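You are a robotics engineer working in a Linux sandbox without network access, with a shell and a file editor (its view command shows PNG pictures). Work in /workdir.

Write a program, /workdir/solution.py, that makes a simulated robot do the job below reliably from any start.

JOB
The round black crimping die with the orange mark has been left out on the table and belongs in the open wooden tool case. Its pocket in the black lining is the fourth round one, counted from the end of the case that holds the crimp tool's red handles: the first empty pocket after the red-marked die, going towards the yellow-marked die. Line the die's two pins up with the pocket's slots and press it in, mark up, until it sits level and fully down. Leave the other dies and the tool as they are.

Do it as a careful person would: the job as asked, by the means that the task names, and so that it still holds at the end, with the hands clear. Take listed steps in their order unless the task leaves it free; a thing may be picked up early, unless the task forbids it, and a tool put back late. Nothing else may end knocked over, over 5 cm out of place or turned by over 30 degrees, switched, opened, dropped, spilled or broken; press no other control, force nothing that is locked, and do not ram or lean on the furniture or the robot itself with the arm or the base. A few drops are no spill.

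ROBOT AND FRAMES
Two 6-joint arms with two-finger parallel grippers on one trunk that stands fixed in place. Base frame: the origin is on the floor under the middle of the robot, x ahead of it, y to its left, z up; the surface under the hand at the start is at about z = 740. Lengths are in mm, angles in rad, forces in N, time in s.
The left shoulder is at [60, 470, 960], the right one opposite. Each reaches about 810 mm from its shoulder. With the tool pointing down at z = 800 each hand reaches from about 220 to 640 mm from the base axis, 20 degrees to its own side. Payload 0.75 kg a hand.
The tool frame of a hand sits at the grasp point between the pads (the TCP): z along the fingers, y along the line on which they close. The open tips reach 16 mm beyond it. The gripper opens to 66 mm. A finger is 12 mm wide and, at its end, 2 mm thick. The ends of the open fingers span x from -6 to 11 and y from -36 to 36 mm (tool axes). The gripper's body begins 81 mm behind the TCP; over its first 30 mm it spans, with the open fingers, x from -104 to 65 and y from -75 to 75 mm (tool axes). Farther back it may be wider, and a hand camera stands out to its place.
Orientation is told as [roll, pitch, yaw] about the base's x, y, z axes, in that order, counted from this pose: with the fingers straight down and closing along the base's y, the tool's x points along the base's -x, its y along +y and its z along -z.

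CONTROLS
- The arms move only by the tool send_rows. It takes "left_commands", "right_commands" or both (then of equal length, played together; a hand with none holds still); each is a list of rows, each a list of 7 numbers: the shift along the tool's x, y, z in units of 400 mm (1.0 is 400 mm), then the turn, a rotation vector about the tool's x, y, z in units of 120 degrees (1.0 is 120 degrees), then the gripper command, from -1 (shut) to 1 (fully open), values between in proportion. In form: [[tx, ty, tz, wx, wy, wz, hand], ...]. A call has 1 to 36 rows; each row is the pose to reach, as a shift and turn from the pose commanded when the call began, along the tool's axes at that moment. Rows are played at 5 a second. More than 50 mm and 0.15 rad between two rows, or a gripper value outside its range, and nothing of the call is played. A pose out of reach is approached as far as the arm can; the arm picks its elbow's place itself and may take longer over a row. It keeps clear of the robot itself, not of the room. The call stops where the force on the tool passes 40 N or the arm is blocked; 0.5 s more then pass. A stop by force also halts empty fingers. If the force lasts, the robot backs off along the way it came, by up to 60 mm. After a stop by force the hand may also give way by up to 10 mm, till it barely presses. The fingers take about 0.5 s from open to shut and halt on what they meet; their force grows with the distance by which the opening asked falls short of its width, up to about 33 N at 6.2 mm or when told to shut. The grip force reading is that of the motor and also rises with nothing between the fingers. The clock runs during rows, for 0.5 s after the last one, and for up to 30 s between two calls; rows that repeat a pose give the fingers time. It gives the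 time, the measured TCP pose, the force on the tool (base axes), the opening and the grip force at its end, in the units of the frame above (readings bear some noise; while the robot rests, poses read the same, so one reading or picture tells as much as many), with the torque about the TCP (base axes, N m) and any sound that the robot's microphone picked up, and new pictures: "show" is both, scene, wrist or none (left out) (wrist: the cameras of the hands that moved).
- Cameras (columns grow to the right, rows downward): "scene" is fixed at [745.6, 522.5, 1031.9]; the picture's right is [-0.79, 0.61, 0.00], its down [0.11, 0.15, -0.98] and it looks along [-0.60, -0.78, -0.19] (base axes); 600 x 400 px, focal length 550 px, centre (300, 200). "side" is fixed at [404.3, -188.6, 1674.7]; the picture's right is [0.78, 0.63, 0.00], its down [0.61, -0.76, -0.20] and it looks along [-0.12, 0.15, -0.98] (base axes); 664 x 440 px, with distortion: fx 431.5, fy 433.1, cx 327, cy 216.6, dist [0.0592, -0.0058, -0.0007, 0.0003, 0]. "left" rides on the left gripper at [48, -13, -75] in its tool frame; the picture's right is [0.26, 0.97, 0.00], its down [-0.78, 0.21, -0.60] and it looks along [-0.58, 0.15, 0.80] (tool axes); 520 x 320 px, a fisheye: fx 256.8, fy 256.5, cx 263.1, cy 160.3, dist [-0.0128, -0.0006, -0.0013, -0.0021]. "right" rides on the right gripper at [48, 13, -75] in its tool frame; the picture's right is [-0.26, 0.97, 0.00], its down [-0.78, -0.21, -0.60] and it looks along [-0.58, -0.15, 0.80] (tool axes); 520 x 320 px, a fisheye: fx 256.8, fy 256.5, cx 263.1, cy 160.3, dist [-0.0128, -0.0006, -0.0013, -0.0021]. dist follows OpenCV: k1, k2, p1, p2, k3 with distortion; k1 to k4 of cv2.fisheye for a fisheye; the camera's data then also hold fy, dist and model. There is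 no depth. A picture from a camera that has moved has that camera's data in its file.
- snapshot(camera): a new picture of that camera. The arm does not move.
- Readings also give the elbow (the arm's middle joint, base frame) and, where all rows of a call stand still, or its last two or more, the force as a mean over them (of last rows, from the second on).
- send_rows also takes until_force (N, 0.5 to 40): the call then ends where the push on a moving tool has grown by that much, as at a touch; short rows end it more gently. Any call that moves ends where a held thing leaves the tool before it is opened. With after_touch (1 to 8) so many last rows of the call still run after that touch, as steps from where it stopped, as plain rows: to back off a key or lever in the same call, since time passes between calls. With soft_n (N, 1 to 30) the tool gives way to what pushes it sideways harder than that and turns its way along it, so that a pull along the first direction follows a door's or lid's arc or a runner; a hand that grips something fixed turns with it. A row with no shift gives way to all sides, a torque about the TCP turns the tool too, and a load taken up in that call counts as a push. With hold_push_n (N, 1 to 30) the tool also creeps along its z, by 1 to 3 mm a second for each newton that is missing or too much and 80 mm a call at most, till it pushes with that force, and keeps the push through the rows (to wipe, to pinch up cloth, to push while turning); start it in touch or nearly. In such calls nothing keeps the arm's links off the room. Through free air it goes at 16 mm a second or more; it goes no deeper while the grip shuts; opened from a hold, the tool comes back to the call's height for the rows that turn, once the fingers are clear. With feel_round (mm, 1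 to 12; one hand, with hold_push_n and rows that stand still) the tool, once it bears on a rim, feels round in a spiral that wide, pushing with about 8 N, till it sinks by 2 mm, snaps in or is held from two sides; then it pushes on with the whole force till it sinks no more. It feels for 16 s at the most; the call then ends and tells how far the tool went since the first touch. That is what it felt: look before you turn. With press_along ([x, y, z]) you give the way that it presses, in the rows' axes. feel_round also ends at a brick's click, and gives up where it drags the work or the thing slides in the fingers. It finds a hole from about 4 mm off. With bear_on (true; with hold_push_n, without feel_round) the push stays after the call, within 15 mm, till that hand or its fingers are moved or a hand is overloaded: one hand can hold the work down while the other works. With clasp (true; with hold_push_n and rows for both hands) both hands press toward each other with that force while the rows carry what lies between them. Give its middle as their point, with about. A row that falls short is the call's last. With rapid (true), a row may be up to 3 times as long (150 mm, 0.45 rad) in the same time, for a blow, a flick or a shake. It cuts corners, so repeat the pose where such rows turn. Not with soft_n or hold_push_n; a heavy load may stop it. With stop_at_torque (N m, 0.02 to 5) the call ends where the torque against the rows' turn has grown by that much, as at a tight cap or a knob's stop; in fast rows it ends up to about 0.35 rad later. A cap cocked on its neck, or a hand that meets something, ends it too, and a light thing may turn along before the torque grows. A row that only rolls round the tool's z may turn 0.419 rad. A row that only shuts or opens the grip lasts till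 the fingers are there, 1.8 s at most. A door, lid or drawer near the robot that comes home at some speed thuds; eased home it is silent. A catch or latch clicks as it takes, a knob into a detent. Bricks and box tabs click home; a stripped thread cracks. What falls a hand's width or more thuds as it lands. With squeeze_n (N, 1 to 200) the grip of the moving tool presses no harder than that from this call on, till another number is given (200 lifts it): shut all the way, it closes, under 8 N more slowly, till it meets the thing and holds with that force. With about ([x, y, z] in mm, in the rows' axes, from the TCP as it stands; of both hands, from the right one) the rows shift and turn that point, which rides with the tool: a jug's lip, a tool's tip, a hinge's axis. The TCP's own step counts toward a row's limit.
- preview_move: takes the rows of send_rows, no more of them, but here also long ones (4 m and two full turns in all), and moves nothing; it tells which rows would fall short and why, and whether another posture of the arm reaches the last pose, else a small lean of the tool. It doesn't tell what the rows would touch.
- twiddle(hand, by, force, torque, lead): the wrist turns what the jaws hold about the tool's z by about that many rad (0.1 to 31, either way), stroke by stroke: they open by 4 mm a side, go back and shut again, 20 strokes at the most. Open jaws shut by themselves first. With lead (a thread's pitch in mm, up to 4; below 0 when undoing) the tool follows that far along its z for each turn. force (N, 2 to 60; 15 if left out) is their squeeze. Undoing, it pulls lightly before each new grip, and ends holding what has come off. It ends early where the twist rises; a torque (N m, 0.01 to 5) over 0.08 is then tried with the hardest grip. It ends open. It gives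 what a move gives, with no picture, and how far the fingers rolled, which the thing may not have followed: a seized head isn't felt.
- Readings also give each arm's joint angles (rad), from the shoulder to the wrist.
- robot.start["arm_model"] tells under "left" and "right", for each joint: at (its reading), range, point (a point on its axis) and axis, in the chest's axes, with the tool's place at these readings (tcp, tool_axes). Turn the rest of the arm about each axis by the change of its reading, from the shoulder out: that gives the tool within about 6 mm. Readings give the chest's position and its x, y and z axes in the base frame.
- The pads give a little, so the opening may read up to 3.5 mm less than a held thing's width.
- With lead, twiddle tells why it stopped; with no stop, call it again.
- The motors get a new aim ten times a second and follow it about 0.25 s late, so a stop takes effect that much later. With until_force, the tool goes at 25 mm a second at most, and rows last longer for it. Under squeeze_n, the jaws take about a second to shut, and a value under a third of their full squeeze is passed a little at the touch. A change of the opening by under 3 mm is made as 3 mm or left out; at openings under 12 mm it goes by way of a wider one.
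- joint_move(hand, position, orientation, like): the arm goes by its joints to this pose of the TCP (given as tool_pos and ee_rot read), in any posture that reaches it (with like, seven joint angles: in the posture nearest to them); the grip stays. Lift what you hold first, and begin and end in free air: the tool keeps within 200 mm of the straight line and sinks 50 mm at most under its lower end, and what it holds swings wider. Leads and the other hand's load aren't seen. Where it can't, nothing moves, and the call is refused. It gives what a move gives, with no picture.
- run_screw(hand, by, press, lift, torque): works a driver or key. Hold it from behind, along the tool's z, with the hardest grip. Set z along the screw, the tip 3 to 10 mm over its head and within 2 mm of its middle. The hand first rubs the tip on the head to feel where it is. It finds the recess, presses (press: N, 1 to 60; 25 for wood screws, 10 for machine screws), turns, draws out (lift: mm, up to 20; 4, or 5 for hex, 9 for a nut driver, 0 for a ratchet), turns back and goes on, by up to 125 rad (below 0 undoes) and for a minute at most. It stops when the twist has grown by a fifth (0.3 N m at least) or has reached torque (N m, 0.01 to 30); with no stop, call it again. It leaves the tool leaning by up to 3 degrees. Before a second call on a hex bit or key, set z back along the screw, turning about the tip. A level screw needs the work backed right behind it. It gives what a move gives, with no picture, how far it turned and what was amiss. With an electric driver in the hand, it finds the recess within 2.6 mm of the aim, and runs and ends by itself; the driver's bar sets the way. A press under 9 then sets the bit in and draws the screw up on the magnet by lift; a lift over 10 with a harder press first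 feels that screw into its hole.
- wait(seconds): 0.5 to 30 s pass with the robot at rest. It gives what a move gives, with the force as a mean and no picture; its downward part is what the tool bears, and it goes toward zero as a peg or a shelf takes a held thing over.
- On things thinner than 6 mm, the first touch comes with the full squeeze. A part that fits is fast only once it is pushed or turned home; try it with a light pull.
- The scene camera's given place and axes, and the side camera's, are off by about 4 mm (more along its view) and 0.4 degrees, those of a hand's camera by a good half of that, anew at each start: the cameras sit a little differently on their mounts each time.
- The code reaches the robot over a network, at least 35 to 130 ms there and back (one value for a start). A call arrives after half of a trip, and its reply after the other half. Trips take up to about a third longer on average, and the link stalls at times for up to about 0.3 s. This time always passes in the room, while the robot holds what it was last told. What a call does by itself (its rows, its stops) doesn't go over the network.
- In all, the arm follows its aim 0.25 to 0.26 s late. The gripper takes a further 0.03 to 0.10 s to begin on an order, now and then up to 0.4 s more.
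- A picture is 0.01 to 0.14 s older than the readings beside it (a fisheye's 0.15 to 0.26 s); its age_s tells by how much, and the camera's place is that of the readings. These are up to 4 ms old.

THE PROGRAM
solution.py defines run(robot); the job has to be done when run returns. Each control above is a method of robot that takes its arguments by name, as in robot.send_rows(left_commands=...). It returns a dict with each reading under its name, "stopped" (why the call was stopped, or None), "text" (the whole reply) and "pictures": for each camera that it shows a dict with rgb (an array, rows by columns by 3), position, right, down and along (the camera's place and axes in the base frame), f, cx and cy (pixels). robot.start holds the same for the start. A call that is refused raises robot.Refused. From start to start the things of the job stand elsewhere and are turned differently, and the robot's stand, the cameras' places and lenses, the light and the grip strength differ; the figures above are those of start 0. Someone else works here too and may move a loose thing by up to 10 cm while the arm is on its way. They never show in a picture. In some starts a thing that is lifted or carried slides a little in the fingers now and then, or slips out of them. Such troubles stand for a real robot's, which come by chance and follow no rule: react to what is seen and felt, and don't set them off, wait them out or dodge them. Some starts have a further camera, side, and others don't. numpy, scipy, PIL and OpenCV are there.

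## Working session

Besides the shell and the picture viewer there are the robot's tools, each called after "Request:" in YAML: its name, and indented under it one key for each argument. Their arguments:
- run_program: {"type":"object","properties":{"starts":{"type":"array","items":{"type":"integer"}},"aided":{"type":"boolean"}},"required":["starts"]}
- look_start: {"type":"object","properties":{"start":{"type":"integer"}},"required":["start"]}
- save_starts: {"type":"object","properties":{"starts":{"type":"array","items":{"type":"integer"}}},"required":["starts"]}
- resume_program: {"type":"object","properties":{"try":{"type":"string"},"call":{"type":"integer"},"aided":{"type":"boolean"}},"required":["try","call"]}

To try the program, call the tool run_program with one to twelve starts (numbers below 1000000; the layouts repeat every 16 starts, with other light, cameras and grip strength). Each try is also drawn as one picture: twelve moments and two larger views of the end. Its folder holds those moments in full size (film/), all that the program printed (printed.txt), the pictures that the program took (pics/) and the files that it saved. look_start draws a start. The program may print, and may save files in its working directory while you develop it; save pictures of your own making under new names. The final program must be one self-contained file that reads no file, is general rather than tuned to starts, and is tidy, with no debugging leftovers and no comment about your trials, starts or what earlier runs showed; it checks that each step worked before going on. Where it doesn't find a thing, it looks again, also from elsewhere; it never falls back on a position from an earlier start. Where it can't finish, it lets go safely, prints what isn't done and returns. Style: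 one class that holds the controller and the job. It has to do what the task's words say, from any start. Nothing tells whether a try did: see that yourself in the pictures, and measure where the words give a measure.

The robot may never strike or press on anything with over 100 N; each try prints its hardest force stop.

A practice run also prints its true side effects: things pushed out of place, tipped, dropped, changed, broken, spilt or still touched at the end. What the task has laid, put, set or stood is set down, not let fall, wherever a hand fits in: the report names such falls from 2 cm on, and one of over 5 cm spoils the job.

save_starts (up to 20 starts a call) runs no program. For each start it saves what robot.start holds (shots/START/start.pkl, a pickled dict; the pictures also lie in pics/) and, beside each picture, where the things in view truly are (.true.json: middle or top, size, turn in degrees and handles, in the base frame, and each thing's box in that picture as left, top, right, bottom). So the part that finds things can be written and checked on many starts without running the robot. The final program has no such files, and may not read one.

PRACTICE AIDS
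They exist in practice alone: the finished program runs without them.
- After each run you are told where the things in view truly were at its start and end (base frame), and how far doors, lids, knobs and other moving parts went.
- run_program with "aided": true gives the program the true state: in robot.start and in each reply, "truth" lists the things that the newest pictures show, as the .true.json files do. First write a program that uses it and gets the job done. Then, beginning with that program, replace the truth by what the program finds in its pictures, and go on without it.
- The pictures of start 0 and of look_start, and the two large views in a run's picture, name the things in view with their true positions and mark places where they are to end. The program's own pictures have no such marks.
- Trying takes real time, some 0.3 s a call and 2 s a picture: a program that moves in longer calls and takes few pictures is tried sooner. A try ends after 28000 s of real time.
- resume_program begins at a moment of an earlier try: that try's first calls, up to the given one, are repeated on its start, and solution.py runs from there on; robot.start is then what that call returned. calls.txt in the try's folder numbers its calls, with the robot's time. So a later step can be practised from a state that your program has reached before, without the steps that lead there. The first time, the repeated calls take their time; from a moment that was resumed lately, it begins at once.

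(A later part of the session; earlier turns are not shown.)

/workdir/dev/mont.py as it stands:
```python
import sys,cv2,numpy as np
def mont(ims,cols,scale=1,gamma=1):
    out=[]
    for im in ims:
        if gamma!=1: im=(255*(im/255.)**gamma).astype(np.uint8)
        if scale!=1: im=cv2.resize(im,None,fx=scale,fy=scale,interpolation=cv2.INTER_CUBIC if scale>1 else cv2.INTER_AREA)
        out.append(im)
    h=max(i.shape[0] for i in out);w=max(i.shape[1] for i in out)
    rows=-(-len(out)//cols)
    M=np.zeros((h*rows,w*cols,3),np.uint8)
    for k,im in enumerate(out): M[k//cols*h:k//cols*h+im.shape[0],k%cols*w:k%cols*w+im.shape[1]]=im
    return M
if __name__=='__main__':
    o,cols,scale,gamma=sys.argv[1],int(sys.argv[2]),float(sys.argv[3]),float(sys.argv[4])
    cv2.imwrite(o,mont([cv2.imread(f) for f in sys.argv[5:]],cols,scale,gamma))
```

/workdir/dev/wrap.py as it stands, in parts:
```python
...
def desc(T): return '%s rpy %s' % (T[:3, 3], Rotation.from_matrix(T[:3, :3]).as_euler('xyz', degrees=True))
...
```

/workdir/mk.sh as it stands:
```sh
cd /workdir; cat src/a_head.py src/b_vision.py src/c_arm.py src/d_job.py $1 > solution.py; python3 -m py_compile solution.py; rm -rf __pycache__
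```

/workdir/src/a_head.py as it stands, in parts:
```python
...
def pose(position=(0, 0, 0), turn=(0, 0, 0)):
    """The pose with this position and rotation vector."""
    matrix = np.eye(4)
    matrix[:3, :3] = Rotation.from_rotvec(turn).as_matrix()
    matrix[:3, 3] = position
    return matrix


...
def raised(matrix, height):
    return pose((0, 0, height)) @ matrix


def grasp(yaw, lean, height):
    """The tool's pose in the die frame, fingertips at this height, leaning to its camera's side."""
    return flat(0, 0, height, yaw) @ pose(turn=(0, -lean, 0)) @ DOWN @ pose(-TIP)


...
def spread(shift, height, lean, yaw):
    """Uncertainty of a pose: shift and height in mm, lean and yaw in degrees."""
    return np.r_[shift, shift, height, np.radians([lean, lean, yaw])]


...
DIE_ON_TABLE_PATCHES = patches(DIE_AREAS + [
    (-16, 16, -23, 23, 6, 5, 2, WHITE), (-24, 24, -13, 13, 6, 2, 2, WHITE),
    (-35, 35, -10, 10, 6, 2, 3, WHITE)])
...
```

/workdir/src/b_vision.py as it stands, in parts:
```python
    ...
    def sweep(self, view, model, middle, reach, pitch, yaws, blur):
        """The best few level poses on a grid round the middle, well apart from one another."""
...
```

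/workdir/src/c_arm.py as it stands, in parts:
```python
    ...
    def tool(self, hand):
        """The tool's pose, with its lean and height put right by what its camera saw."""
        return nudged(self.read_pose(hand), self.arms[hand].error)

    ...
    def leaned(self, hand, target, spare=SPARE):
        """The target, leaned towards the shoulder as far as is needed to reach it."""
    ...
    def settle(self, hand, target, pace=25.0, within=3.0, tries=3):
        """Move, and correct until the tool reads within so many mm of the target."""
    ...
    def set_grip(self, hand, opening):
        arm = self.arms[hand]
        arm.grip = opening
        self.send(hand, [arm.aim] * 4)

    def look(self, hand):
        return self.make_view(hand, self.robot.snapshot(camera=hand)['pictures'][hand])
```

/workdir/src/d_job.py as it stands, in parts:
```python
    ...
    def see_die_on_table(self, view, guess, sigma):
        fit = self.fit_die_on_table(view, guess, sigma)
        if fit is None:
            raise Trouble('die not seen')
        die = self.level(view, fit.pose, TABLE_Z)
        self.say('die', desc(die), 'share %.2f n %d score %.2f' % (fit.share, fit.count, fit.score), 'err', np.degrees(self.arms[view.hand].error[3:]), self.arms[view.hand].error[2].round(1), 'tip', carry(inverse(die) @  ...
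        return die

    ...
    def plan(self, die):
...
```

```bash
cd /workdir && cat src/b_vision.py
```

```text
    # ---- seeing

    def make_view(self, hand, picture):
        """A picture with its lens, its camera's pose as read and the pixels that can be used."""
        rgb = np.asarray(picture['rgb'], np.float32)
        tool = self.tool(hand)
        view = SimpleNamespace(
            hand=hand, rgb=rgb, tool=tool, camera=tool @ self.mount[hand], opening=self.opening(hand),
            channels=[rgb.mean(2), rgb[..., 0] - rgb[..., 2]],
            focal=np.float32([picture['f'], picture['fy']]),
            centre=np.float32([picture['cx'], picture['cy']]), dist=[float(k) for k in picture['dist']])
        view.free = np.zeros(rgb.shape[:2], np.uint8)
        cv2.circle(view.free, tuple(int(c) for c in view.centre), int(0.98 * picture['f']), 1, -1)
        view.free[:3] = view.free[-3:] = view.free[:, :3] = view.free[:, -3:] = 0
        fingers = [np.array(FINGER_BULK) * [1, side, 1] + [0, side * view.opening / 2, 0] for side in (1, -1)]
        return self.without(view, tool, fingers, 3 if hand in self.calibrated else 10)

    @staticmethod
    def without(view, placed, solids, margin=3):
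        """The view with these convex solids masked out."""
        free = view.free.copy()
        for corners in solids:
            hull = cv2.convexHull(project(view, carry(placed, corners)).astype(np.int32))
            cv2.fillPoly(free, [hull], 0)
            cv2.polylines(free, [hull], True, 0, 2 * margin)
        return SimpleNamespace(**{**vars(view), 'free': free})

    @staticmethod
    def likeness(view, model, guess, steps, pivot, blur):
        """How well the model's colours match the view, for each step away from the guess."""
        points, wanted = model
        image = np.dstack([tones(cv2.GaussianBlur(view.rgb, (0, 0), blur)), view.free]).astype(np.float32)
        arms = (carry(guess, points) - pivot).astype(np.float32)
        scores = []
        for part in np.array_split(steps, len(steps) // 2000 + 1):
            turns = Rotation.from_rotvec(part[:, 3:]).as_matrix().astype(np.float32)
            placed = arms @ turns.transpose(0, 2, 1) + (pivot + part[:, None, :3]).astype(np.float32)
            seen = sample(image, project(view, placed))
            weight = (seen[..., 3] > 0.99).astype(np.float32)
            count = weight.sum(1) + 1e-3
            seen = seen[..., :3] * weight[..., None]
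            seen_sum, wanted_sum = seen.sum(1), weight @ wanted
            both = np.einsum('ijk,jk->i', seen, wanted) - (seen_sum * wanted_sum).sum(1) / count
            seen_power = np.einsum('ijk,ijk->i', seen, seen) - (seen_sum ** 2).sum(1) / count
            wanted_power = weight @ (wanted ** 2).sum(1) - (wanted_sum ** 2).sum(1) / count
            match = both / np.sqrt((seen_power + count + 20) * (wanted_power + 20))
            scores.append(match * (count / len(points)) ** 0.2)
        return np.concatenate(scores)

    def search(self, view, model, guess, sigma, pivot=None, draws=1500):
        """The pose near the guess whose colours match best, and its score."""
        pivot = guess[:3, 3] if pivot is None else pivot
        steps = self.random.normal(size=(draws, 6)) * sigma
        for blur in (3.0, 2.5, 2.0, 1.5, 1.2, 1.0, 1.0):
            scores = self.likeness(view, model, guess, steps, pivot, blur)
            scores -= 0.003 * ((steps / sigma) ** 2).sum(1)
            best = steps[np.argsort(-scores)[:30]]
            scatter = np.cov(best.T) * 0.7 + np.diag((0.04 * sigma) ** 2)
            steps = best[self.random.integers(0, 20, 500)]
            steps = np.vstack([best, steps + self.random.multivariate_normal(np.zeros(6), scatter, 500)])
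        return nudged(guess, best[0], pivot), scores.max()

    def sweep(self, view, model, middle, reach, pitch, yaws, blur):
        """The best few level poses on a grid round the middle, well apart from one another."""
        offsets = np.arange(-reach, reach + 1, pitch)
        places = np.array(list(product(offsets, offsets, [0.0])))
        places = places[sample(view.free, project(view, places + middle)[None], cv2.INTER_NEAREST)[0] > 0]
        steps = np.array([(*place, 0, 0, yaw) for place in places for yaw in yaws]).reshape(-1, 6)
        if not len(steps):
            return []
        scores = self.likeness(view, model, pose(middle), steps, middle, blur)
        found = []
        while len(found) < 4 and scores.max() > 0.25:
            best = steps[scores.argmax()]
            found.append(pose(middle + best[:3], best[3:]))
            scores[np.linalg.norm(steps[:, :2] - best[:2], axis=1) < 30] = 0
        return found

    @staticmethod
    def measure_edges(view, placed, edges, reach):
        """For each model edge point in view: the nearest clear edge across it, and its weight."""
        points = carry(placed, edges[:, :3])
        pixels = project(view, points)
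        along = project(view, points + 0.1 * edges[:, 3:6] @ placed[:3, :3].T) - pixels
        along /= np.linalg.norm(along, axis=1, keepdims=True) + 1e-9
        across = along[:, ::-1] * [-1, 1]
        offsets = np.arange(-reach - 1, reach + 1.01, 0.25)
        line = pixels[:, None] + across[:, None] * offsets[:, None]
        profile = np.zeros(line.shape[:2])
        for number, channel in enumerate(view.channels):
            values = sum(sample(channel, line + along[:, None] * side, cv2.INTER_CUBIC) for side in (-1, 0, 1))
            profile += values / 3 * (edges[:, 6:] == number)
        slope = profile[:, 4:] - profile[:, :-4]
        offsets = offsets[2:-2]
        peak = (slope * (1 - 0.4 * (offsets / (reach + 0.5)) ** 2))[:, 2:-2].argmax(1) + 2
        before, top, after = (slope[np.arange(len(edges)), peak + k] for k in (-2, 0, 2))
        shift = 0.25 * (before - after) / np.minimum(before - 2 * top + after, -1e-6)
        found = pixels + across * (offsets[peak] + np.clip(shift, -0.5, 0.5))[:, None]
        weight = np.clip(top / 12, 0, 1) * (top > 1.5) * (top >= np.maximum(before, after))
        free = sample(view.free, pixels[None], cv2.INTER_NEAREST)[0] > 0
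        return edges[free, :3], found[free], across[free], weight[free]

    def refine(self, views, outline, guess, sigma, reaches, pivot=None):
        """Fit a model's edges to the views; gives the pose, the share that fits and the errors."""
        pivot = guess[:3, 3] if pivot is None else pivot
        prior = np.diag(1 / np.r_[sigma, 0.25] ** 2)
        state = np.zeros(7)
        for reach in reaches:
            placed = nudged(guess, state[:6], pivot)
            measured = [self.measure_edges(view, placed, outline(view, placed), reach) for view in views]
            weight = np.concatenate([m[3] for m in measured])

            def misses(values):
                moved = nudged(guess, values[:6], pivot)
                gaps = [((project(view, carry(moved, points)) - found) * across).sum(1)
                        for view, (points, found, across, _) in zip(views, measured)]
                # Bright areas bleed into dark ones, so all edges share a small offset.
                return np.concatenate(gaps) - 0.25 - values[6]

            slopes = np.stack([(misses(state + step) - misses(state)) / 1e-4 for step in np.eye(7) * 1e-4], 1)
            for _ in range(4):
                miss = misses(state)
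                trust = weight / (1 + (miss / (0.25 * reach)) ** 2) / 0.5 ** 2
                normal = slopes.T @ (slopes * trust[:, None]) + prior
                state -= np.linalg.solve(normal, slopes.T @ (trust * miss) + prior @ state)
        fits = (np.abs(misses(state)) < 0.8) & (weight > 0)
        return SimpleNamespace(pose=nudged(guess, state[:6], pivot), count=fits.sum(),
                               share=fits.sum() / max(len(fits), 1),
                               error=np.sqrt(np.diag(np.linalg.inv(normal)))[:6])

    def calibrate(self, view):
        """Correct the place of a hand's camera by where its own open fingers appear."""
        rows = []
        for side in (1, -1):
            for start, end, count in FINGER_EDGES:
                ends = np.array([start, end]) * [1, side, 1] + [0, side * view.opening / 2, 0]
                rows.append(edge(*ends[::side], count))
        edges = np.vstack(rows)
        mount = self.mount[view.hand]
        own = SimpleNamespace(**{**vars(view), 'camera': mount, 'free': np.ones_like(view.free)})
        shifts = np.array(list(product(np.arange(-7, 7.1, 0.5), np.arange(-7, 7.1, 0.5), range(-7, 8))))
        pixels = project(own, edges[:, :3] + shifts[:, None])
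        along = project(own, edges[:, :3] + edges[:, 3:6]) - project(own, edges[:, :3])
        across = 2 * along[:, ::-1] * [-1, 1] / np.linalg.norm(along, axis=1, keepdims=True)
        image = np.log(cv2.GaussianBlur(view.channels[0], (0, 0), 1) + 15)
        contrast = np.clip(sample(image, pixels + across) - sample(image, pixels - across), -0.2, 0.6)
        fit = self.refine([own], lambda *_: edges, pose(shifts[contrast.mean(1).argmax()]),
                          spread(2, 2, 0.1, 0.1), (3, 2, 2), mount[:3, 3])
        if fit.share < 0.75 or fit.error[:3].max() > 0.7:
            return False
        self.mount[view.hand] = inverse(fit.pose) @ mount
        self.calibrated.add(view.hand)
        return True

    @staticmethod
    def case_outline(view, placed):
        return np.vstack([CASE_EDGES] + case_walls(carry(inverse(placed), view.camera[:3, 3])))

    @staticmethod
    def die_silhouette(view, placed):
        """The die's outline against a bright ground, with the edges on its top."""
        pixels = [project(view, carry(placed, corners)).astype(np.float32) for corners in DIE_SOLIDS]
        hulls = [cv2.convexHull(p, clockwise=True, returnPoints=False)[:, 0] for p in pixels]
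        rows = []
        for number, (corners, hull) in enumerate(zip(DIE_SOLIDS, hulls)):
            others = [pixels[k][hulls[k]] for k in range(len(hulls)) if k != number]
            for a, b in zip(hull, np.roll(hull, -1)):
                count = int(np.linalg.norm(pixels[number][a] - pixels[number][b]) / 2.5) + 1
                side = edge(corners[a], corners[b], 2 * count + 1)[1::2]
                rows += [row for row, at in zip(side, project(view, carry(placed, side[:, :3])))
                         if all(cv2.pointPolygonTest(other, tuple(at), True) < -2 for other in others)]
        return np.vstack(rows + [DIE_TOP_EDGES])

    def fit_case(self, view, guess, sigma):
        """The case's pose in the view, or None."""
        pivot = np.r_[view.tool[:2, 3], guess[2, 3]]
        pivot = carry(guess, np.clip(carry(inverse(guess), pivot), (0, -150, 0), (60, 80, 0)))
        best = None
        for _ in range(3):
            rough, score = self.search(view, CASE_PATCHES, guess, sigma, pivot)
            fit = self.refine([view], self.case_outline, rough, spread(5, 8, 4, 3), (6, 4, 3, 2, 1.5), pivot)
            fit.score = score
            if score > 0.55 and fit.count > 50 and (best is None or fit.share > best.share):
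                best = fit
            if best is not None and best.share > 0.7:
                break
        return best if best is not None and best.share > 0.4 else None

    @staticmethod
    def hue_at(view, placed, point):
        """Hue in degrees at a point of a model, or None where it is hidden or colourless."""
        pixel = project(view, carry(placed, point))[None, None]
        hue, saturation, _ = cv2.cvtColor(sample(view.rgb, pixel) / 255, cv2.COLOR_RGB2HSV)[0, 0]
        if saturation < 0.25 or not sample(view.free, pixel, cv2.INTER_NEAREST)[0, 0]:
            return None
        return (hue + 180) % 360 - 180

    def is_orange(self, view, die):
        hue = self.hue_at(view, die, (*DIE_MARK, DIE_HEIGHT))
        return hue is not None and 14 < hue < 44

    def fit_die_on_table(self, view, guess, sigma):
        """The pose of the die against the bright table, or None."""
        options = [self.search(view, DIE_ON_TABLE_PATCHES, guess @ flat(0, 0, 0, turn), sigma, draws=800)
                   for turn in (0, np.pi)]
        rough, score = max(options, key=lambda option: option[1])
        rough = flat(*rough[:3, 3], heading(rough))
        fit = self.refine([view], self.die_silhouette, rough, np.r_[10, 10, 10, sigma[3:5], 0.2], (5, 3, 2, 1.5))
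        fit.score = score
        return fit if score > 0.55 and fit.share > 0.5 and self.is_orange(view, fit.pose) else None
```

```bash
cd /workdir && cat src/c_arm.py && cat src/d_job.py && cat dev/wrap.py && cat dev/off.py
```

```text
    # ---- moving

    def opening(self, hand):
        return self.reading[hand + '_opening']

    def read_pose(self, hand):
        placed = pose(self.reading[hand + '_tool_pos'])
        placed[:3, :3] = Rotation.from_euler('xyz', self.reading[hand + '_ee_rot']).as_matrix() @ DOWN[:3, :3]
        return placed

    def tool(self, hand):
        """The tool's pose, with its lean and height put right by what its camera saw."""
        return nudged(self.read_pose(hand), self.arms[hand].error)

    def level(self, view, seen, height):
        """Learn the hand's error from a thing that truly lies level at this height; gives its pose."""
        arm = self.arms[view.hand]
        turn = np.cross(seen[:3, 2], (0, 0, 1))
        step = np.r_[0, 0, 0, turn * np.arcsin(np.linalg.norm(turn)) / (np.linalg.norm(turn) + 1e-12)]
        seen = nudged(seen, step, view.tool[:3, 3])
        step[2] = height - seen[2, 3]
        view.tool = nudged(view.tool, step)
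        view.camera = view.tool @ self.mount[view.hand]
        arm.error = between(self.read_pose(view.hand), view.tool)
        return flat(seen[0, 3], seen[1, 3], height, heading(seen))

    @staticmethod
    def make_arm(model, chest):
        used = [0, 1, 3, 4, 5, 6]
        home = pose(np.add(model['tcp'], chest))
        home[:3, :3] = Rotation.from_matrix(np.transpose(model['tool_axes'])).as_matrix()
        axes, points = np.array(model['axis'])[used], np.array(model['point'])[used] + chest
        angles = np.array(model['at'])[used]
        return SimpleNamespace(
            used=used, home=home, at=angles, limits=np.array(model['range'])[used], points=points,
            axes=axes / np.linalg.norm(axes, axis=1, keepdims=True), shoulder=points[1],
            wrist=carry(inverse(home), points[4]),
            span=np.linalg.norm(points[2] - points[1]) + np.linalg.norm(points[4] - points[2]),
            aim=home, sag=np.zeros(6), error=np.zeros(6), grip=MAX_OPENING)

    @staticmethod
    def forward(arm, angles):
        """The tool's pose at these joint angles, and its Jacobian."""
        turns = Rotation.from_rotvec(arm.axes * (angles - arm.at)[:, None]).as_matrix()
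        turned, shift, axes, points = np.eye(3), np.zeros(3), [], []
        for turn, axis, point in zip(turns, arm.axes, arm.points):
            axes.append(turned @ axis)
            points.append(turned @ point + shift)
            shift = shift + turned @ (point - turn @ point)
            turned = turned @ turn
        placed = np.vstack([np.c_[turned, shift], [0, 0, 0, 1]]) @ arm.home
        return placed, np.vstack([np.cross(axes, placed[:3, 3] - np.array(points)).T, np.transpose(axes)])

    def solve(self, arm, target, angles):
        """The joint angles near the given ones that bring the tool to the target, or None."""
        scale = np.r_[1, 1, 1, 200, 200, 200]
        for _ in range(60):
            placed, jacobian = self.forward(arm, angles)
            miss, jacobian = between(placed, target) * scale, jacobian * scale[:, None]
            if np.abs(miss).max() < 0.01:
                return angles
            step = np.linalg.solve(jacobian.T @ jacobian + np.eye(6), jacobian.T @ miss)
            angles = angles + step * min(1, 0.25 / np.abs(step).max())
        return None

    def angles(self, hand):
        arm = self.arms[hand]
        read = np.array(self.reading[hand + '_joint angles'])[arm.used]
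        exact = self.solve(arm, self.read_pose(hand), read)
        return read if exact is None else exact

    def stretch(self, hand, target):
        """How far the wrist stays short of the arm's full span with the tool at the target."""
        arm = self.arms[hand]
        return arm.span - np.linalg.norm(carry(nudged(target, -arm.error), arm.wrist) - arm.shoulder)

    def posture(self, hand, target, spare=SPARE):
        """Joint angles for the target, well inside the arm's range, or None."""
        arm = self.arms[hand]
        if self.stretch(hand, target) < spare:
            return None
        target = nudged(target, -arm.error)
        seed = arm.at.copy()
        turn = between(arm.home, flat(0, 0, 0, heading(target @ DOWN)) @ DOWN)[5]
        seed[5] += turn * np.sign(arm.axes[5, 2])
        angles = self.solve(arm, target, seed)
        if angles is None:
            return None
        angles[5] = (angles[5] + np.pi) % (2 * np.pi) - np.pi
        inside = np.all((angles > arm.limits[:, 0] + 0.1) & (angles < arm.limits[:, 1] - 0.1))
        return angles if inside and angles[4] > 0.2 and abs(angles[3]) < 1.5 else None

    def leaned(self, hand, target, spare=SPARE):
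        """The target, leaned towards the shoulder as far as is needed to reach it."""
        outwards = target[:3, 3] - self.arms[hand].shoulder
        axis = np.cross(outwards, (0, 0, 1)) / np.hypot(*outwards[:2])
        for angle in np.radians(np.arange(0, 50, 2)):
            tried = nudged(target, np.r_[0, 0, 0, axis * angle])
            if self.stretch(hand, tried) >= spare:
                return tried
        raise Trouble('the %s hand cannot reach that far' % hand)

    def send(self, hand, aims, **options):
        """Play commanded poses; gives why the robot stopped, or None."""
        arm = self.arms[hand]
        for first in range(0, len(aims), 20):
            part = aims[first:first + 20]
            steps = [between(np.eye(4), inverse(arm.aim) @ aim) / ROW_UNITS for aim in part]
            rows = [[*map(float, step), 2 * arm.grip / MAX_OPENING - 1] for step in steps]
            self.reading = self.robot.send_rows(**{hand + '_commands': rows}, **options)
            arm.aim = part[-1]
            if self.reading['stopped']:
                arm.aim = self.forward(arm, self.angles(hand) + arm.sag)[0]
                return self.reading['stopped']
        return None

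    def follow(self, hand, path, free=True):
        """Go through these joint angles, leading each joint by what its friction holds back."""
        arm = self.arms[hand]
        last = self.angles(hand)
        commanded = self.solve(arm, arm.aim, last)
        lead = np.zeros(6) if commanded is None else commanded - last
        aims, sense, origin = [], np.zeros(6), last
        for angles in path:
            moved = np.abs(angles - origin) > 0.001
            sense = np.where(moved, np.sign(angles - origin), sense)
            origin = np.where(moved, angles, origin)
            wanted = np.where(moved, arm.sag + sense * DEAD_BAND, lead)
            if abs(wanted[1] - lead[1]) > 0.5 * DEAD_BAND[1]:
                aims.append(self.forward(arm, last + wanted)[0])
            lead, last = wanted, angles
            aims.append(self.forward(arm, angles + lead)[0])
        before = self.angles(hand)
        stopped = self.send(hand, aims + aims[-1:])
        if free and not stopped:
            now = self.angles(hand)
            ran = (now - before) * sense > 0.004
            arm.sag += ran * SAG_GAIN * (last + lead - now - sense * DEAD_BAND - arm.sag)
        return stopped

    def move(self, hand, target, pace=25.0, free=True):
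        """Bring the tool to the target on a nearly straight line, at pace mm a row."""
        arm = self.arms[hand]
        start, first = self.read_pose(hand), self.angles(hand)
        end = nudged(target, -arm.error)
        near = np.linalg.norm(between(start, end)[3:]) < 0.3 and self.stretch(hand, target) > 2
        final = self.solve(arm, end, first) if near else self.posture(hand, target, 2)
        if final is None:
            raise Trouble('the %s hand cannot reach that pose' % hand)
        turn = max(np.abs(final - first)[3:].max(), np.linalg.norm(between(start, end)[3:]))
        count = int(max(np.linalg.norm(end[:3, 3] - start[:3, 3]) / pace, turn / min(0.1, 0.008 * pace))) + 1
        path = []
        for share in np.arange(1, count + 1) / count:
            angles = first + share * (final - first)
            placed = self.forward(arm, angles)[0]
            wrist = (1 - share) * carry(start, arm.wrist) + share * carry(end, arm.wrist)
            placed[:2, 3] += (wrist - carry(placed, arm.wrist))[:2]
            placed[2, 3] = (1 - share) * start[2, 3] + share * end[2, 3]
            straight = self.solve(arm, placed, angles)
            path.append(angles if straight is None else straight)
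        return self.follow(hand, path, free)

    def settle(self, hand, target, pace=25.0, within=3.0, tries=3):
        """Move, and correct until the tool reads within so many mm of the target."""
        for _ in range(tries):
            stopped = self.move(hand, target, pace)
            if stopped:
                raise Trouble('the %s hand was stopped: %s' % (hand, stopped))
            if np.linalg.norm(between(self.tool(hand), target)[:3]) < within:
                return

    def travel(self, hand, target, height, pace=25.0):
        """Rise to the height, cross over and come down to the target."""
        here = self.tool(hand)
        if here[2, 3] < height - 5:
            self.settle(hand, self.leaned(hand, raised(here, height - here[2, 3]), 4), pace, 6.0)
        if target[2, 3] < height - 5:
            self.settle(hand, self.leaned(hand, raised(target, height - target[2, 3]), 4), pace, 8.0)
        self.settle(hand, target, pace)

    def set_grip(self, hand, opening):
        arm = self.arms[hand]
        arm.grip = opening
        self.send(hand, [arm.aim] * 4)

    def look(self, hand):
        return self.make_view(hand, self.robot.snapshot(camera=hand)['pictures'][hand])

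    # ---- the job

    def __init__(self, robot):
        self.robot = robot
        self.reading = robot.start
        self.random = np.random.default_rng(0)
        self.calibrated = set()
        self.arms, self.mount, self.case = {}, {}, {}
        for hand in ('left', 'right'):
            self.arms[hand] = self.make_arm(robot.start['arm_model'][hand], robot.start['chest position'])
            picture = robot.start['pictures'][hand]
            camera = pose(picture['position'])
            camera[:3, :3] = Rotation.from_matrix(
                np.transpose([picture['right'], picture['down'], picture['along']])).as_matrix()
            self.mount[hand] = inverse(self.read_pose(hand)) @ camera

    def see_case(self, view, sigma=spread(6, 6, 2, 2)):
        fit = self.fit_case(view, self.case[view.hand], sigma)
        if fit is None:
            raise Trouble('case not seen')
        self.case[view.hand] = self.level(view, fit.pose, LINING_Z)
        self.say('case', view.hand, desc(self.case[view.hand]), 'share %.2f n %d score %.2f' % (fit.share, fit.count, fit.score), 'err', np.degrees(self.arms[view.hand].error[3:]), self.arms[view.hand].error[2].round(1), 'tip', carry(inverse(self.case[view.hand]) @ view.tool, TIP))
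        return self.case[view.hand]

    def see_die_on_table(self, view, guess, sigma):
        fit = self.fit_die_on_table(view, guess, sigma)
        if fit is None:
            raise Trouble('die not seen')
        die = self.level(view, fit.pose, TABLE_Z)
        self.say('die', desc(die), 'share %.2f n %d score %.2f' % (fit.share, fit.count, fit.score), 'err', np.degrees(self.arms[view.hand].error[3:]), self.arms[view.hand].error[2].round(1), 'tip', carry(inverse(die) @ view.tool, TIP))
        return die

    def fit_die_top(self, view, guess, sigma, fine):
        rough, score = self.search(view, DIE_PATCHES, guess, sigma, draws=800)
        rough = nudged(rough, between(rough, guess) * (sigma < spread(.5, .5, .5, .5)))
        fit = self.refine([view], lambda *_: DIE_TOP_EDGES, rough, fine, (4, 3, 2, 1.5))
        self.say('die top', 'share %.2f n %d score %.2f' % (fit.share, fit.count, score), fit.error[:3].round(2).tolist(), np.degrees(fit.error[3:]))
        return fit.pose

    def plan(self, die):
        best = None
        for y, yaw in product((-102, -88, -72, -55, -37, -20), np.radians(np.arange(45, 136, 15))):
            spot = flat(31, y, 0, yaw)
            left = [(3 * lean + 0.15 * abs(heading(flat(0, 0, 0, yaw + side))), lean, side) for lean in np.radians([0, 5, 10, 15, 20, 25]) for side in (0, np.pi)
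                    if self.stretch('left', self.case['left'] @ spot @ grasp(side, lean, 5.5)) > SPARE]
            right = [lean for lean in np.radians(np.arange(0, 46, 5))
                     if self.stretch('right', self.case['right'] @ spot @ grasp(0, lean, 4)) > SPARE + 3]
            if not left or not right:
                continue
            for side in (0, np.pi):
                for lean in np.radians(np.arange(0, 46, 5)):
                    if lean < right[0] or (lean > 0.2 and abs(heading(die @ flat(0, 0, 0, side))) > np.radians(75)):
                        continue
                    cost = min(left)[0] + lean + 2 * max(lean - 0.55, 0) + 0.1 * abs(heading(die @ flat(0, 0, 0, side)))
                    if (best is None or cost < best[0]) and self.posture('right', die @ grasp(side, lean, 4)) is not None:
                        best = (cost, side, lean, spot @ flat(0, 0, 0, side), min(left)[2] + side, min(left)[1])
        return best

    def do(self):
        start = self.robot.start['pictures']
        view = self.make_view('left', start['left'])
        self.case['left'] = self.sweep(view, CASE_PATCHES, np.array([450, 100, LINING_Z]), 260, 13, np.radians(np.arange(-40, 41, 8)), 3)[0]
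        case = self.see_case(view, spread(10, 10, 3, 4))
        self.case['right'] = case
        self.settle('left', self.leaned('left', case @ flat(0, -40, 140) @ grasp(0, 0.5, 0)))
        self.say('calib', self.calibrate(self.look('left')), self.mount['left'][:3, 3])
        self.settle('left', self.leaned('left', case @ flat(-10, -20, 70) @ grasp(0, 0, 0)))
        case = self.see_case(self.look('left'))
        self.travel('left', flat(380, 280, 950) @ DOWN, 900)
        view = self.make_view('right', start['right'])
        die = self.sweep(view, DIE_ON_TABLE_PATCHES, np.array([550, -250, TABLE_Z]), 260, 7, np.radians(np.arange(0, 360, 30)), 1.5)[0]
        self.settle('right', self.leaned('right', flat(die[0, 3] - 30, die[1, 3], TABLE_Z + 110) @ DOWN))
        view = self.look('right')
        self.say('calib', self.calibrate(view), self.mount['right'][:3, 3])
        view = self.look('right')
        die = self.sweep(view, DIE_ON_TABLE_PATCHES, die[:3, 3], 140, 7, np.radians(np.arange(0, 360, 30)), 2.5)[0]
        die = self.see_die_on_table(view, die, spread(5, 8, 2, 15))
        cost, side, lean, spot, lside, llean = self.plan(die)
        self.say('plan', np.degrees([side, lean, lside, llean]), desc(spot))
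        grip = grasp(side, lean, 4.5)
        for back in (50, 20, 0):
            self.settle('right', die @ grip @ pose((0, 0, -back)), 20 if back > 30 else 6, 2.0)
            die = self.see_die_on_table(self.look('right'), die, spread(5, 5, 2, 4))
        self.set_grip('right', 0)
        self.say('opening', self.opening('right'), self.reading['right_gripper_force'])
        view = self.look('right')
        held = inverse(view.tool) @ self.fit_die_on_table(view, die, spread(3, 3, 2, 4)).pose
        self.say('held', desc(inverse(held)))
        self.settle('right', raised(self.tool('right'), 40), 8)
        view = self.look('right')
        held = inverse(view.tool) @ self.fit_die_on_table(view, view.tool @ held, spread(3, 3, 2, 4)).pose
        self.say('held', desc(inverse(held)))
        for height, sigma in ((30, spread(15, 10, 3, 4)), (12, spread(5, 5, 2, 2)), (5, spread(3, 3, 1, 1))):
            self.settle('right', self.case['right'] @ raised(spot, height) @ inverse(held), 15 if height > 20 else 5, 2.0)
            view = self.look('right')
            self.see_case(self.without(view, view.tool @ held, DIE_SOLIDS), sigma)
            self.say('die in case', desc(inverse(self.case['right']) @ self.tool('right') @ held))
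        self.move('right', self.case['right'] @ raised(spot, -4) @ inverse(held), 3, free=False)
        self.say('die in case', desc(inverse(self.case['right']) @ self.tool('right') @ held))
        self.look('right')
        self.set_grip('right', 42)
        self.look('right')
        self.settle('right', self.tool('right') @ pose((0, 0, -40)), 8)
        self.look('right')
        self.travel('right', flat(400, -300, 950) @ DOWN, 860)
        self.set_grip('left', 42)
        grip = grasp(lside, llean, 5.5)
        for back, sigma in ((60, spread(8, 8, 3, 3)), (20, spread(4, 4, 2, 2)), (0, spread(3, 3, 1, 1))):
            self.settle('left', self.case['left'] @ spot @ grip @ pose((0, 0, -back)), 25 if back > 30 else 6, 1.5)
            view = self.look('left')
            masked = self.without(view, self.case['left'] @ spot, DIE_SOLIDS)
            case = self.see_case(masked, sigma)
            view.tool, view.camera = masked.tool, masked.camera
            spot = inverse(case) @ self.fit_die_top(view, case @ spot, spread(3, .1, .1, 5), spread(3, .05, .05, 5))
            self.say('spot', desc(spot))
        self.set_grip('left', 0)
        self.say('opening', self.opening('left'), self.reading['left_gripper_force'])
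        view = self.look('left')
        masked = self.without(view, self.case['left'] @ spot, DIE_SOLIDS)
        case = self.see_case(masked, sigma)
        view.tool, view.camera = masked.tool, masked.camera
        held = inverse(view.tool) @ self.fit_die_top(view, case @ spot, spread(2, .1, .1, 3), spread(3, .05, .05, 5))
        self.say('held', desc(inverse(held)))
        self.settle('left', raised(self.tool('left'), 18), 5)
        goal = flat(0.2, 0, 0, -lside)
        for height in (18, 8, 3, 3, 3):
            self.settle('left', self.case['left'] @ raised(goal, height) @ inverse(held), 10 if height > 10 else 3, 0.8, 4)
            view = self.look('left')
            self.say('held now', desc(inverse(self.fit_die_top(view, view.tool @ held, spread(1, 1, 1, 1), spread(2, 2, 3, 3))) @ view.tool))
            self.see_case(self.without(view, view.tool @ held, DIE_SOLIDS), spread(5, 5, 2, 2))
            now = inverse(self.case['left']) @ self.tool('left') @ held
            self.say('die in case', desc(now))
            if height == 3 and np.hypot(now[0, 3], now[1, 3]) < 0.8:
                break
        self.move('left', self.case['left'] @ raised(goal, -7) @ inverse(held), 2, free=False)
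        view = self.look('left')
        self.see_case(self.without(view, view.tool @ held, DIE_SOLIDS), spread(3, 3, 1, 1))
        self.say('die in case', desc(inverse(self.case['left']) @ self.tool('left') @ held))
        self.set_grip('left', 37)
        self.look('left')
        self.settle('left', raised(self.tool('left'), 30), 5)
        self.see_case(self.look('left'))
        self.set_grip('left', 0)
        press = grasp(0, 0, 0)
        for height in (15, 6):
            self.settle('left', self.case['left'] @ raised(press, height), 4, 1.5)
            self.see_case(self.look('left'))
        for depth in (5, 15, 25):
            self.move('left', self.case['left'] @ raised(press, -depth), 3, free=False)
            self.say('press', self.reading['left_ft_force'])
            self.see_case(self.look('left'))
        self.settle('left', self.case['left'] @ raised(press, 50), 5)
        self.set_grip('left', 66)
        self.see_case(self.look('left'))


def run(robot):
    DieJob(robot).do()


import pickle, traceback, time
np.set_printoptions(suppress=True, linewidth=200, precision=1)
def desc(T): return '%s rpy %s' % (T[:3, 3], Rotation.from_matrix(T[:3, :3]).as_euler('xyz', degrees=True))
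class Spy:
    def __init__(s, robot):
        s.r = robot; s.start = robot.start; s.Refused = robot.Refused; s.log = [('start', robot.start, None)]; s.job = None; s.lastT = None; s.n = 0
    def __getattr__(s, name):
        def call(**kw):
            rep = getattr(s.r, name)(**kw); s.n += 1
            j = s.job
            s.log.append((name, dict(rep), dict(kw=kw, case=dict(j.case), mount=dict(j.mount), error={h: a.error.copy() for h, a in j.arms.items()}, aim={h: a.aim.copy() for h, a in j.arms.items()}, sag={h: a.sag.copy() for h, a in j.arms.items()})))
            if rep.get('stopped'): print('   STOP', s.n, rep['stopped'], '|', rep['text'][:0])
            for l in rep['text'].split('\n'):
                if 'sound' in l or 'hear' in l: print('   SOUND', s.n, l)
            for t in rep.get('truth') or []:
                if t['name'] == 'orange marked die':
                    k = (t['centre'], t['yaw'], t['tilt'], t['foot_top_z'])
                    if k != s.lastT: print('   TRUE', s.n, *k)
                    s.lastT = k
            return rep
        return call
def run(robot):
    spy = Spy(robot)
    DieJob.say = lambda self, *a: print(spy.n, *a)
    try:
        job = DieJob(spy); spy.job = job
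        job.do()
    except Exception:
        traceback.print_exc(limit=-3, file=__import__('sys').stdout)
    finally:
        pickle.dump(spy.log, open('log.pkl', 'wb'))
import sys,pickle,time,json,glob; sys.path.insert(0,'dev')
import numpy as np,cv2
from base import rmat
from mont import mont
np.set_printoptions(suppress=True,linewidth=200,precision=1)
def load(parts):
    g={}; exec(compile(''.join(open(f'src/{p}.py').read() for p in parts),'sol','exec'),g); return g
import os
G=load([p for p in ['a_head','b_vision','c_arm','d_job'] if os.path.exists(f'src/{p}.py')]); globals().update({k:v for k,v in G.items() if not k.startswith('__')})
class Off(DieJob):
    def __init__(s,start):
        s.reading=start; s.random=np.random.default_rng(0); s.calibrated=set(); s.mount={}
        for h in ('left','right'):
            p=start['pictures'][h]; c=np.eye(4); c[:3,:3]=Rotation.from_matrix(np.array([p['right'],p['down'],p['along']]).T).as_matrix(); c[:3,3]=p['position']
            s.mount[h]=inverse(s.tool(h))@c
    def tool(s,h):
        T=np.eye(4);T[:3,:3]=rmat(s.reading[h+'_ee_rot']);T[:3,3]=s.reading[h+'_tool_pos'];return T
    def opening(s,h): return s.reading[h+'_opening']
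def desc(T): return '%s rpy %s'%(T[:3,3],Rotation.from_matrix(T[:3,:3]).as_euler('xyz',degrees=True))
def draw(view,items,scale=2,mask=True):
    im=(255*(view.rgb/255)**.6).astype(np.uint8)[...,::-1].copy()
    if mask: im[view.free==0,0]=160
    im=cv2.resize(im,None,fx=scale,fy=scale,interpolation=cv2.INTER_CUBIC)
    for T,E,col in items:
        for u in (project(view,carry(T,E[:,:3]))+.5)*scale-.5:
            if abs(u).max()<5000: cv2.circle(im,tuple(int(round(x)) for x in u),1 if scale>2 else 0,col,-1)
    return im
def truth(i):
    T={}
    for f in glob.glob(f'shots/{i}/pics/*.true.json'):
        for t in json.load(open(f))['things']: T[t['name']]=t
    return T
```

```bash
cd /workdir && ls runs/004_start1 runs/004_start1/* | head -80; cat runs/004_start1/printed.txt; cat runs/004_start1/calls.txt | cut -c1-200
```

```text
runs/004_start1/calls.txt
runs/004_start1/film.png
runs/004_start1/log.pkl
runs/004_start1/printed.txt
runs/004_start1/solution.py

runs/004_start1:
calls.txt
film
film.png
log.pkl
pics
printed.txt
solution.py

runs/004_start1/film:
00_0s.png
01_0s.png
02_6s.png
03_6s.png
04_6s.png
05_14s.png
06_14s.png
07_20s.png
08_20s.png
09_20s.png
10_20s.png
11_20s.png

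runs/004_start1/pics:
000_left.json
000_left.png
000_right.json
000_right.png
000_scene.json
000_scene.png
000_side.json
000_side.png
002_left.json
002_left.png
006_left.json
006_left.png
014_right.json
014_right.png
015_right.json
015_right.png
018_right.json
018_right.png
0 case left [384.9 174.9 762. ] rpy [ 0.   0.  -1.3] share 0.97 n 427 score 0.87 err [ 2.6 -1.7  0. ] -0.6 tip [ -4.7  -5.2 198.9]
   TRUE 1 [513.0, -208.0, 746.0] 55.0 0 [740.0, 752.0]
2 calib True [ 46.3 -13.1 -75.8]
5 case left [388.  174.3 762. ] rpy [ 0.   0.  -0.4] share 0.95 n 324 score 0.83 err [ 2.2 -1.2 -0. ] -2.0 tip [-13.1 -19.1  67.1]
12 calib True [ 48.4  10.7 -74. ]
13 die [ 518.8 -207.4  740. ] rpy [  0.    0.  -38.7] share 0.79 n 110 score 0.93 err [-1.2  0.7  0. ] 2.5 tip [-12.9 -21.5  95.6]
13 plan [ 0. 15.  0.  0.] [  31. -102.    0.] rpy [ 0.  0. 60.]
   TRUE 14 [479.0, -272.0, 746.0] 59.0 0 [740.0, 752.0]
Traceback (most recent call last):
  File "solution.py", line 828, in run
    job.do()
    ~~~~~~^^
  File "solution.py", line 724, in do
    die = self.see_die_on_table(self.look('right'), die, spread(5, 5, 2, 4))
  File "solution.py", line 669, in see_die_on_table
    raise Trouble('die not seen')
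<run_path>.Trouble: die not seen
1 2.7 s send_rows
2 2.8 s snapshot
3 4.9 s send_rows
4 6.0 s send_rows
5 6.1 s snapshot
6 7.6 s send_rows
7 9.6 s send_rows
8 10.8 s send_rows
9 14.0 s send_rows
10 15.2 s send_rows
11 16.4 s send_rows
12 16.4 s snapshot
13 16.6 s snapshot
14 19.8 s send_rows
15 19.8 s snapshot
```

View /workdir/start0/pics/000_scene.png

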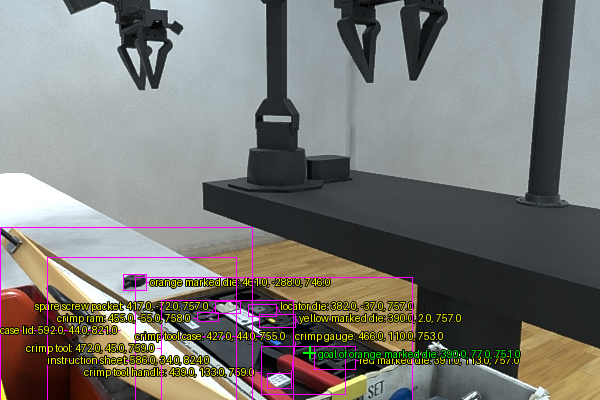

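View /workdir/runs/004_start1/pics/000_side.png

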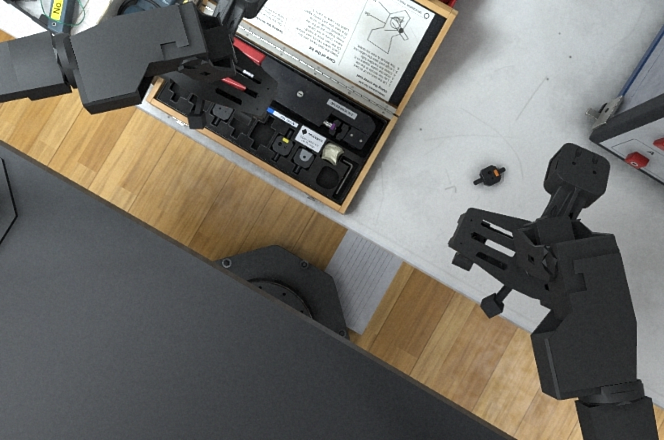

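```bash
cd /workdir && python3 dev/mont.py ov.png 2 1.3 0.7 runs/004_start1/pics/000_right.png runs/004_start1/pics/006_left.png runs/004_start1/pics/015_right.png runs/004_start1/pics/018_right.png; cat dev/mont.py
```

```text
import sys,cv2,numpy as np
def mont(ims,cols,scale=1,gamma=1):
    out=[]
    for im in ims:
        if gamma!=1: im=(255*(im/255.)**gamma).astype(np.uint8)
        if scale!=1: im=cv2.resize(im,None,fx=scale,fy=scale,interpolation=cv2.INTER_CUBIC if scale>1 else cv2.INTER_AREA)
        out.append(im)
    h=max(i.shape[0] for i in out);w=max(i.shape[1] for i in out)
    rows=-(-len(out)//cols)
    M=np.zeros((h*rows,w*cols,3),np.uint8)
    for k,im in enumerate(out): M[k//cols*h:k//cols*h+im.shape[0],k%cols*w:k%cols*w+im.shape[1]]=im
    return M
if __name__=='__main__':
    o,cols,scale,gamma=sys.argv[1],int(sys.argv[2]),float(sys.argv[3]),float(sys.argv[4])
    cv2.imwrite(o,mont([cv2.imread(f) for f in sys.argv[5:]],cols,scale,gamma))
```

View /workdir/ov.png

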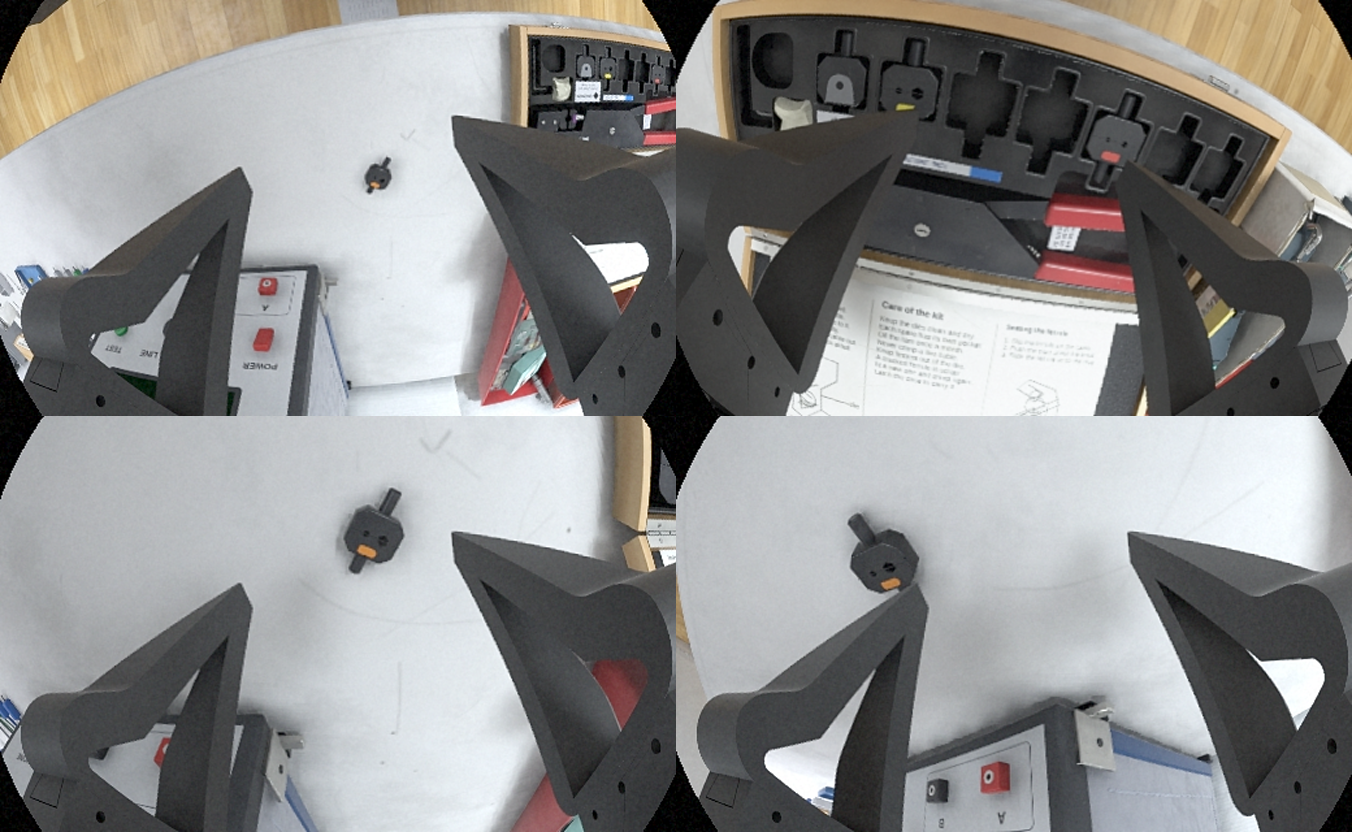

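```bash
cd /workdir && python3 - <<'E'
s=open('src/d_job.py').read()
a=s.index("        view = self.look('right')\n        die = self.sweep(view, DIE_ON_TABLE_PATCHES, die[:3, 3], 140")
b=s.index("        self.set_grip('right', 0)")
new='''        for _ in range(3):
            try:
                view = self.look('right')
                die = self.sweep(view, DIE_ON_TABLE_PATCHES, die[:3, 3], 140, 7, np.radians(np.arange(0, 360, 30)), 2.5)[0]
                die = self.see_die_on_table(view, die, spread(5, 8, 2, 15))
                cost, side, lean, spot, lside, llean = self.plan(die)
                self.say('plan', np.degrees([side, lean, lside, llean]), desc(spot))
                grip = grasp(side, lean, 4.5)
                for back in (50, 20, 0):
                    self.settle('right', die @ grip @ pose((0, 0, -back)), 20 if back > 30 else 6, 2.0)
                    die = self.see_die_on_table(self.look('right'), die, spread(5, 5, 2, 4))
                break
            except Trouble as t:
                self.say(t)
                self.settle('right', self.leaned('right', raised(self.tool('right'), 70)))
'''
open('src/d_job.py','w').write(s[:a]+new+s[b:])
E
bash mk.sh dev/wrap.py
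```

```text
(no output)
```

Request:
run_program:
  starts: [1]
  aided: true

```text
start 1: the program ran to its end; ended at 35 s after 28 calls; force stops 0; side effects: die orange is still touched; picture: runs/005_start1/film.png
truly, at the start (base frame, mm): orange marked die middle [513.0, -208.0, 746.0], turned 55.0 degrees; fourth die pocket top [390.0, 177.0, 751.0], turned -90.0 degrees; red marked die middle [391.0, 213.0, 757.0], turned -90.0 degrees; yellow marked die middle [390.0, 102.0, 757.0], turned -90.0 degrees; crimp tool case middle [427.0, 145.0, 755.0], turned -90.0 degrees; crimp tool handle middle [439.0, 233.0, 759.0], turned to -0.0 degrees (shut 0.0, open 13.0); crimp gauge middle [466.0, 210.0, 753.0], turned -84.0 degrees; crimp tool middle [472.0, 145.0, 759.0], turned -90.0 degrees; locator die middle [382.0, 63.0, 757.0], turned -90.0 degrees; instruction sheet middle [586.0, 134.0, 824.0], its own corners [[642.0, -8.0, 876.0], [641.0, 276.0, 876.0], [530.0, 276.0, 772.0], [530.0, -8.0, 773.0]], 76% lying open; case lid middle [592.0, 144.0, 821.0], turned to 137.0 degrees (shut 0.0, open 137.0); crimp ram middle [455.0, 46.0, 758.0], slid to -0.0 (shut 0.0, open 4.0); spare screw packet middle [417.0, 28.0, 757.0], turned -90.0 degrees; test phone plug middle [416.0, 342.0, 749.0], turned -90.0 degrees; small hex key middle [393.0, -2.0, 752.0], turned -90.0 degrees; test phone cord middle [425.0, 379.0, 769.0]
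truly, at the end (base frame, mm): orange marked die middle [417.0, 63.0, 796.0], turned 139.0 degrees; fourth die pocket top [390.0, 177.0, 751.0], turned -90.0 degrees; locator die middle [382.0, 63.0, 757.0], turned -90.0 degrees; spare screw packet middle [417.0, 28.0, 757.0], turned -90.0 degrees; crimp ram middle [455.0, 46.0, 758.0], slid to -0.0 (shut 0.0, open 4.0); yellow marked die middle [390.0, 102.0, 757.0], turned -90.0 degrees; crimp tool middle [472.0, 145.0, 759.0], turned -90.0 degrees; small hex key middle [393.0, -2.0, 752.0], turned -90.0 degrees; crimp tool case middle [427.0, 145.0, 755.0], turned -90.0 degrees; red marked die middle [391.0, 213.0, 757.0], turned -90.0 degrees; crimp gauge middle [466.0, 210.0, 753.0], turned -84.0 degrees; crimp tool handle middle [439.0, 233.0, 759.0], turned to -0.0 degrees (shut 0.0, open 13.0); instruction sheet middle [586.0, 134.0, 824.0], its own corners [[642.0, -8.0, 876.0], [641.0, 276.0, 876.0], [530.0, 276.0, 772.0], [530.0, -8.0, 773.0]], 76% lying open; case lid middle [592.0, 144.0, 821.0], turned to 137.0 degrees (shut 0.0, open 137.0); test phone cord middle [425.0, 379.0, 769.0]; test phone plug middle [416.0, 342.0, 749.0], turned -90.0 degrees
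truly, parts that move: crimp tool handle turns from 0 (shut) to 13 (open) degrees: -0 at the start, -0 to -0 on the way, -0 at the end; case lid turns from 0 (shut) to 137 (open) degrees: 137 at the start, 137 to 137 on the way, 137 at the end; crimp ram slides from 0 (shut) to 4 (open) mm: -0 at the start, -0 to -0 on the way, -0 at the end; phone hook switch slides from 0 (shut) to 8 (open) mm: 0 at the start, 0 to 0 on the way, 0 at the end; carton lid turns from 0 (shut) to 240 (open) degrees: 238.7 at the start, 238.7 to 238.7 on the way, 238.7 at the end; test set power switch turns from -14 (shut) to 14 (open) degrees: -14 at the start, -14 to -14 on the way, -14 at the end
0 case left [384.9 174.9 762. ] rpy [ 0.   0.  -1.3] share 0.97 n 427 score 0.87 err [ 2.6 -1.7  0. ] -0.6 tip [ -4.7  -5.2 198.9]
   TRUE 1 [513.0, -208.0, 746.0] 55.0 0 [740.0, 752.0]
2 calib True [ 46.3 -13.1 -75.8]
5 case left [388.1 174.4 762. ] rpy [ 0.   0.  -0.4] share 0.96 n 325 score 0.83 err [ 2.3 -1.4 -0. ] -2.1 tip [-13.5 -19.3  66.9]
10 calib True [ 48.4  10.7 -74. ]
11 die [ 520.6 -213.   740. ] rpy [  0.   0. -38.] share 0.84 n 116 score 0.93 err [-4. -0.  0.] 3.4 tip [-17.3 -18.1  96.7]
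11 plan [ 0. 15.  0.  0.] [  31. -102.    0.] rpy [ 0.  0. 45.]
14 die [ 516.4 -205.7  740. ] rpy [  0.    0.  -38.9] share 0.84 n 139 score 0.93 err [-5.3 -0.9 -0. ] -0.4 tip [-4.8 -3.1 49.1]
16 die [ 514.2 -203.7  740. ] rpy [  0.    0.  -39.3] share 0.85 n 154 score 0.94 err [-5.2 -0.9 -0. ] -1.1 tip [-3.6  0.4 22.2]
18 die [ 512.5 -202.1  740. ] rpy [  0.    0.  -38.9] share 0.75 n 147 score 0.93 err [-3.7  1.   0. ] -0.4 tip [2.  0.5 6.5]
19 opening 28.7 33.0
20 held [ 0.9  0.1 21.3] rpy [180.   13.7 179.7]
   TRUE 21 [512.0, -209.0, 778.0] 55.0 1 [772.0, 785.0]
   TRUE 22 [513.0, -208.0, 785.0] 56.0 0 [778.0, 791.0]
23 held [ 1.   0.1 21.4] rpy [179.9  13.1 179.6]
   TRUE 24 [426.0, 48.0, 798.0] 135.0 3 [791.0, 806.0]
   TRUE 25 [421.0, 62.0, 799.0] 139.0 4 [791.0, 807.0]
   TRUE 26 [417.0, 60.0, 791.0] 139.0 3 [784.0, 799.0]
   TRUE 27 [417.0, 63.0, 796.0] 139.0 3 [788.0, 803.0]
   TRUE 28 [417.0, 63.0, 796.0] 139.0 4 [788.0, 804.0]
Traceback (most recent call last):
  File "solution.py", line 834, in run
    job.do()
    ~~~~~~^^
  File "solution.py", line 743, in do
    self.see_case(self.without(view, view.tool @ held, DIE_SOLIDS), sigma)
    ~~~~~~~~~~~~~^^^^^^^^^^^^^^^^^^^^^^^^^^^^^^^^^^^^^^^^^^^^^^^^^^^^^^^^^
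  File "solution.py", line 661, in see_case
    raise Trouble('case not seen')
<run_path>.Trouble: case not seen
```

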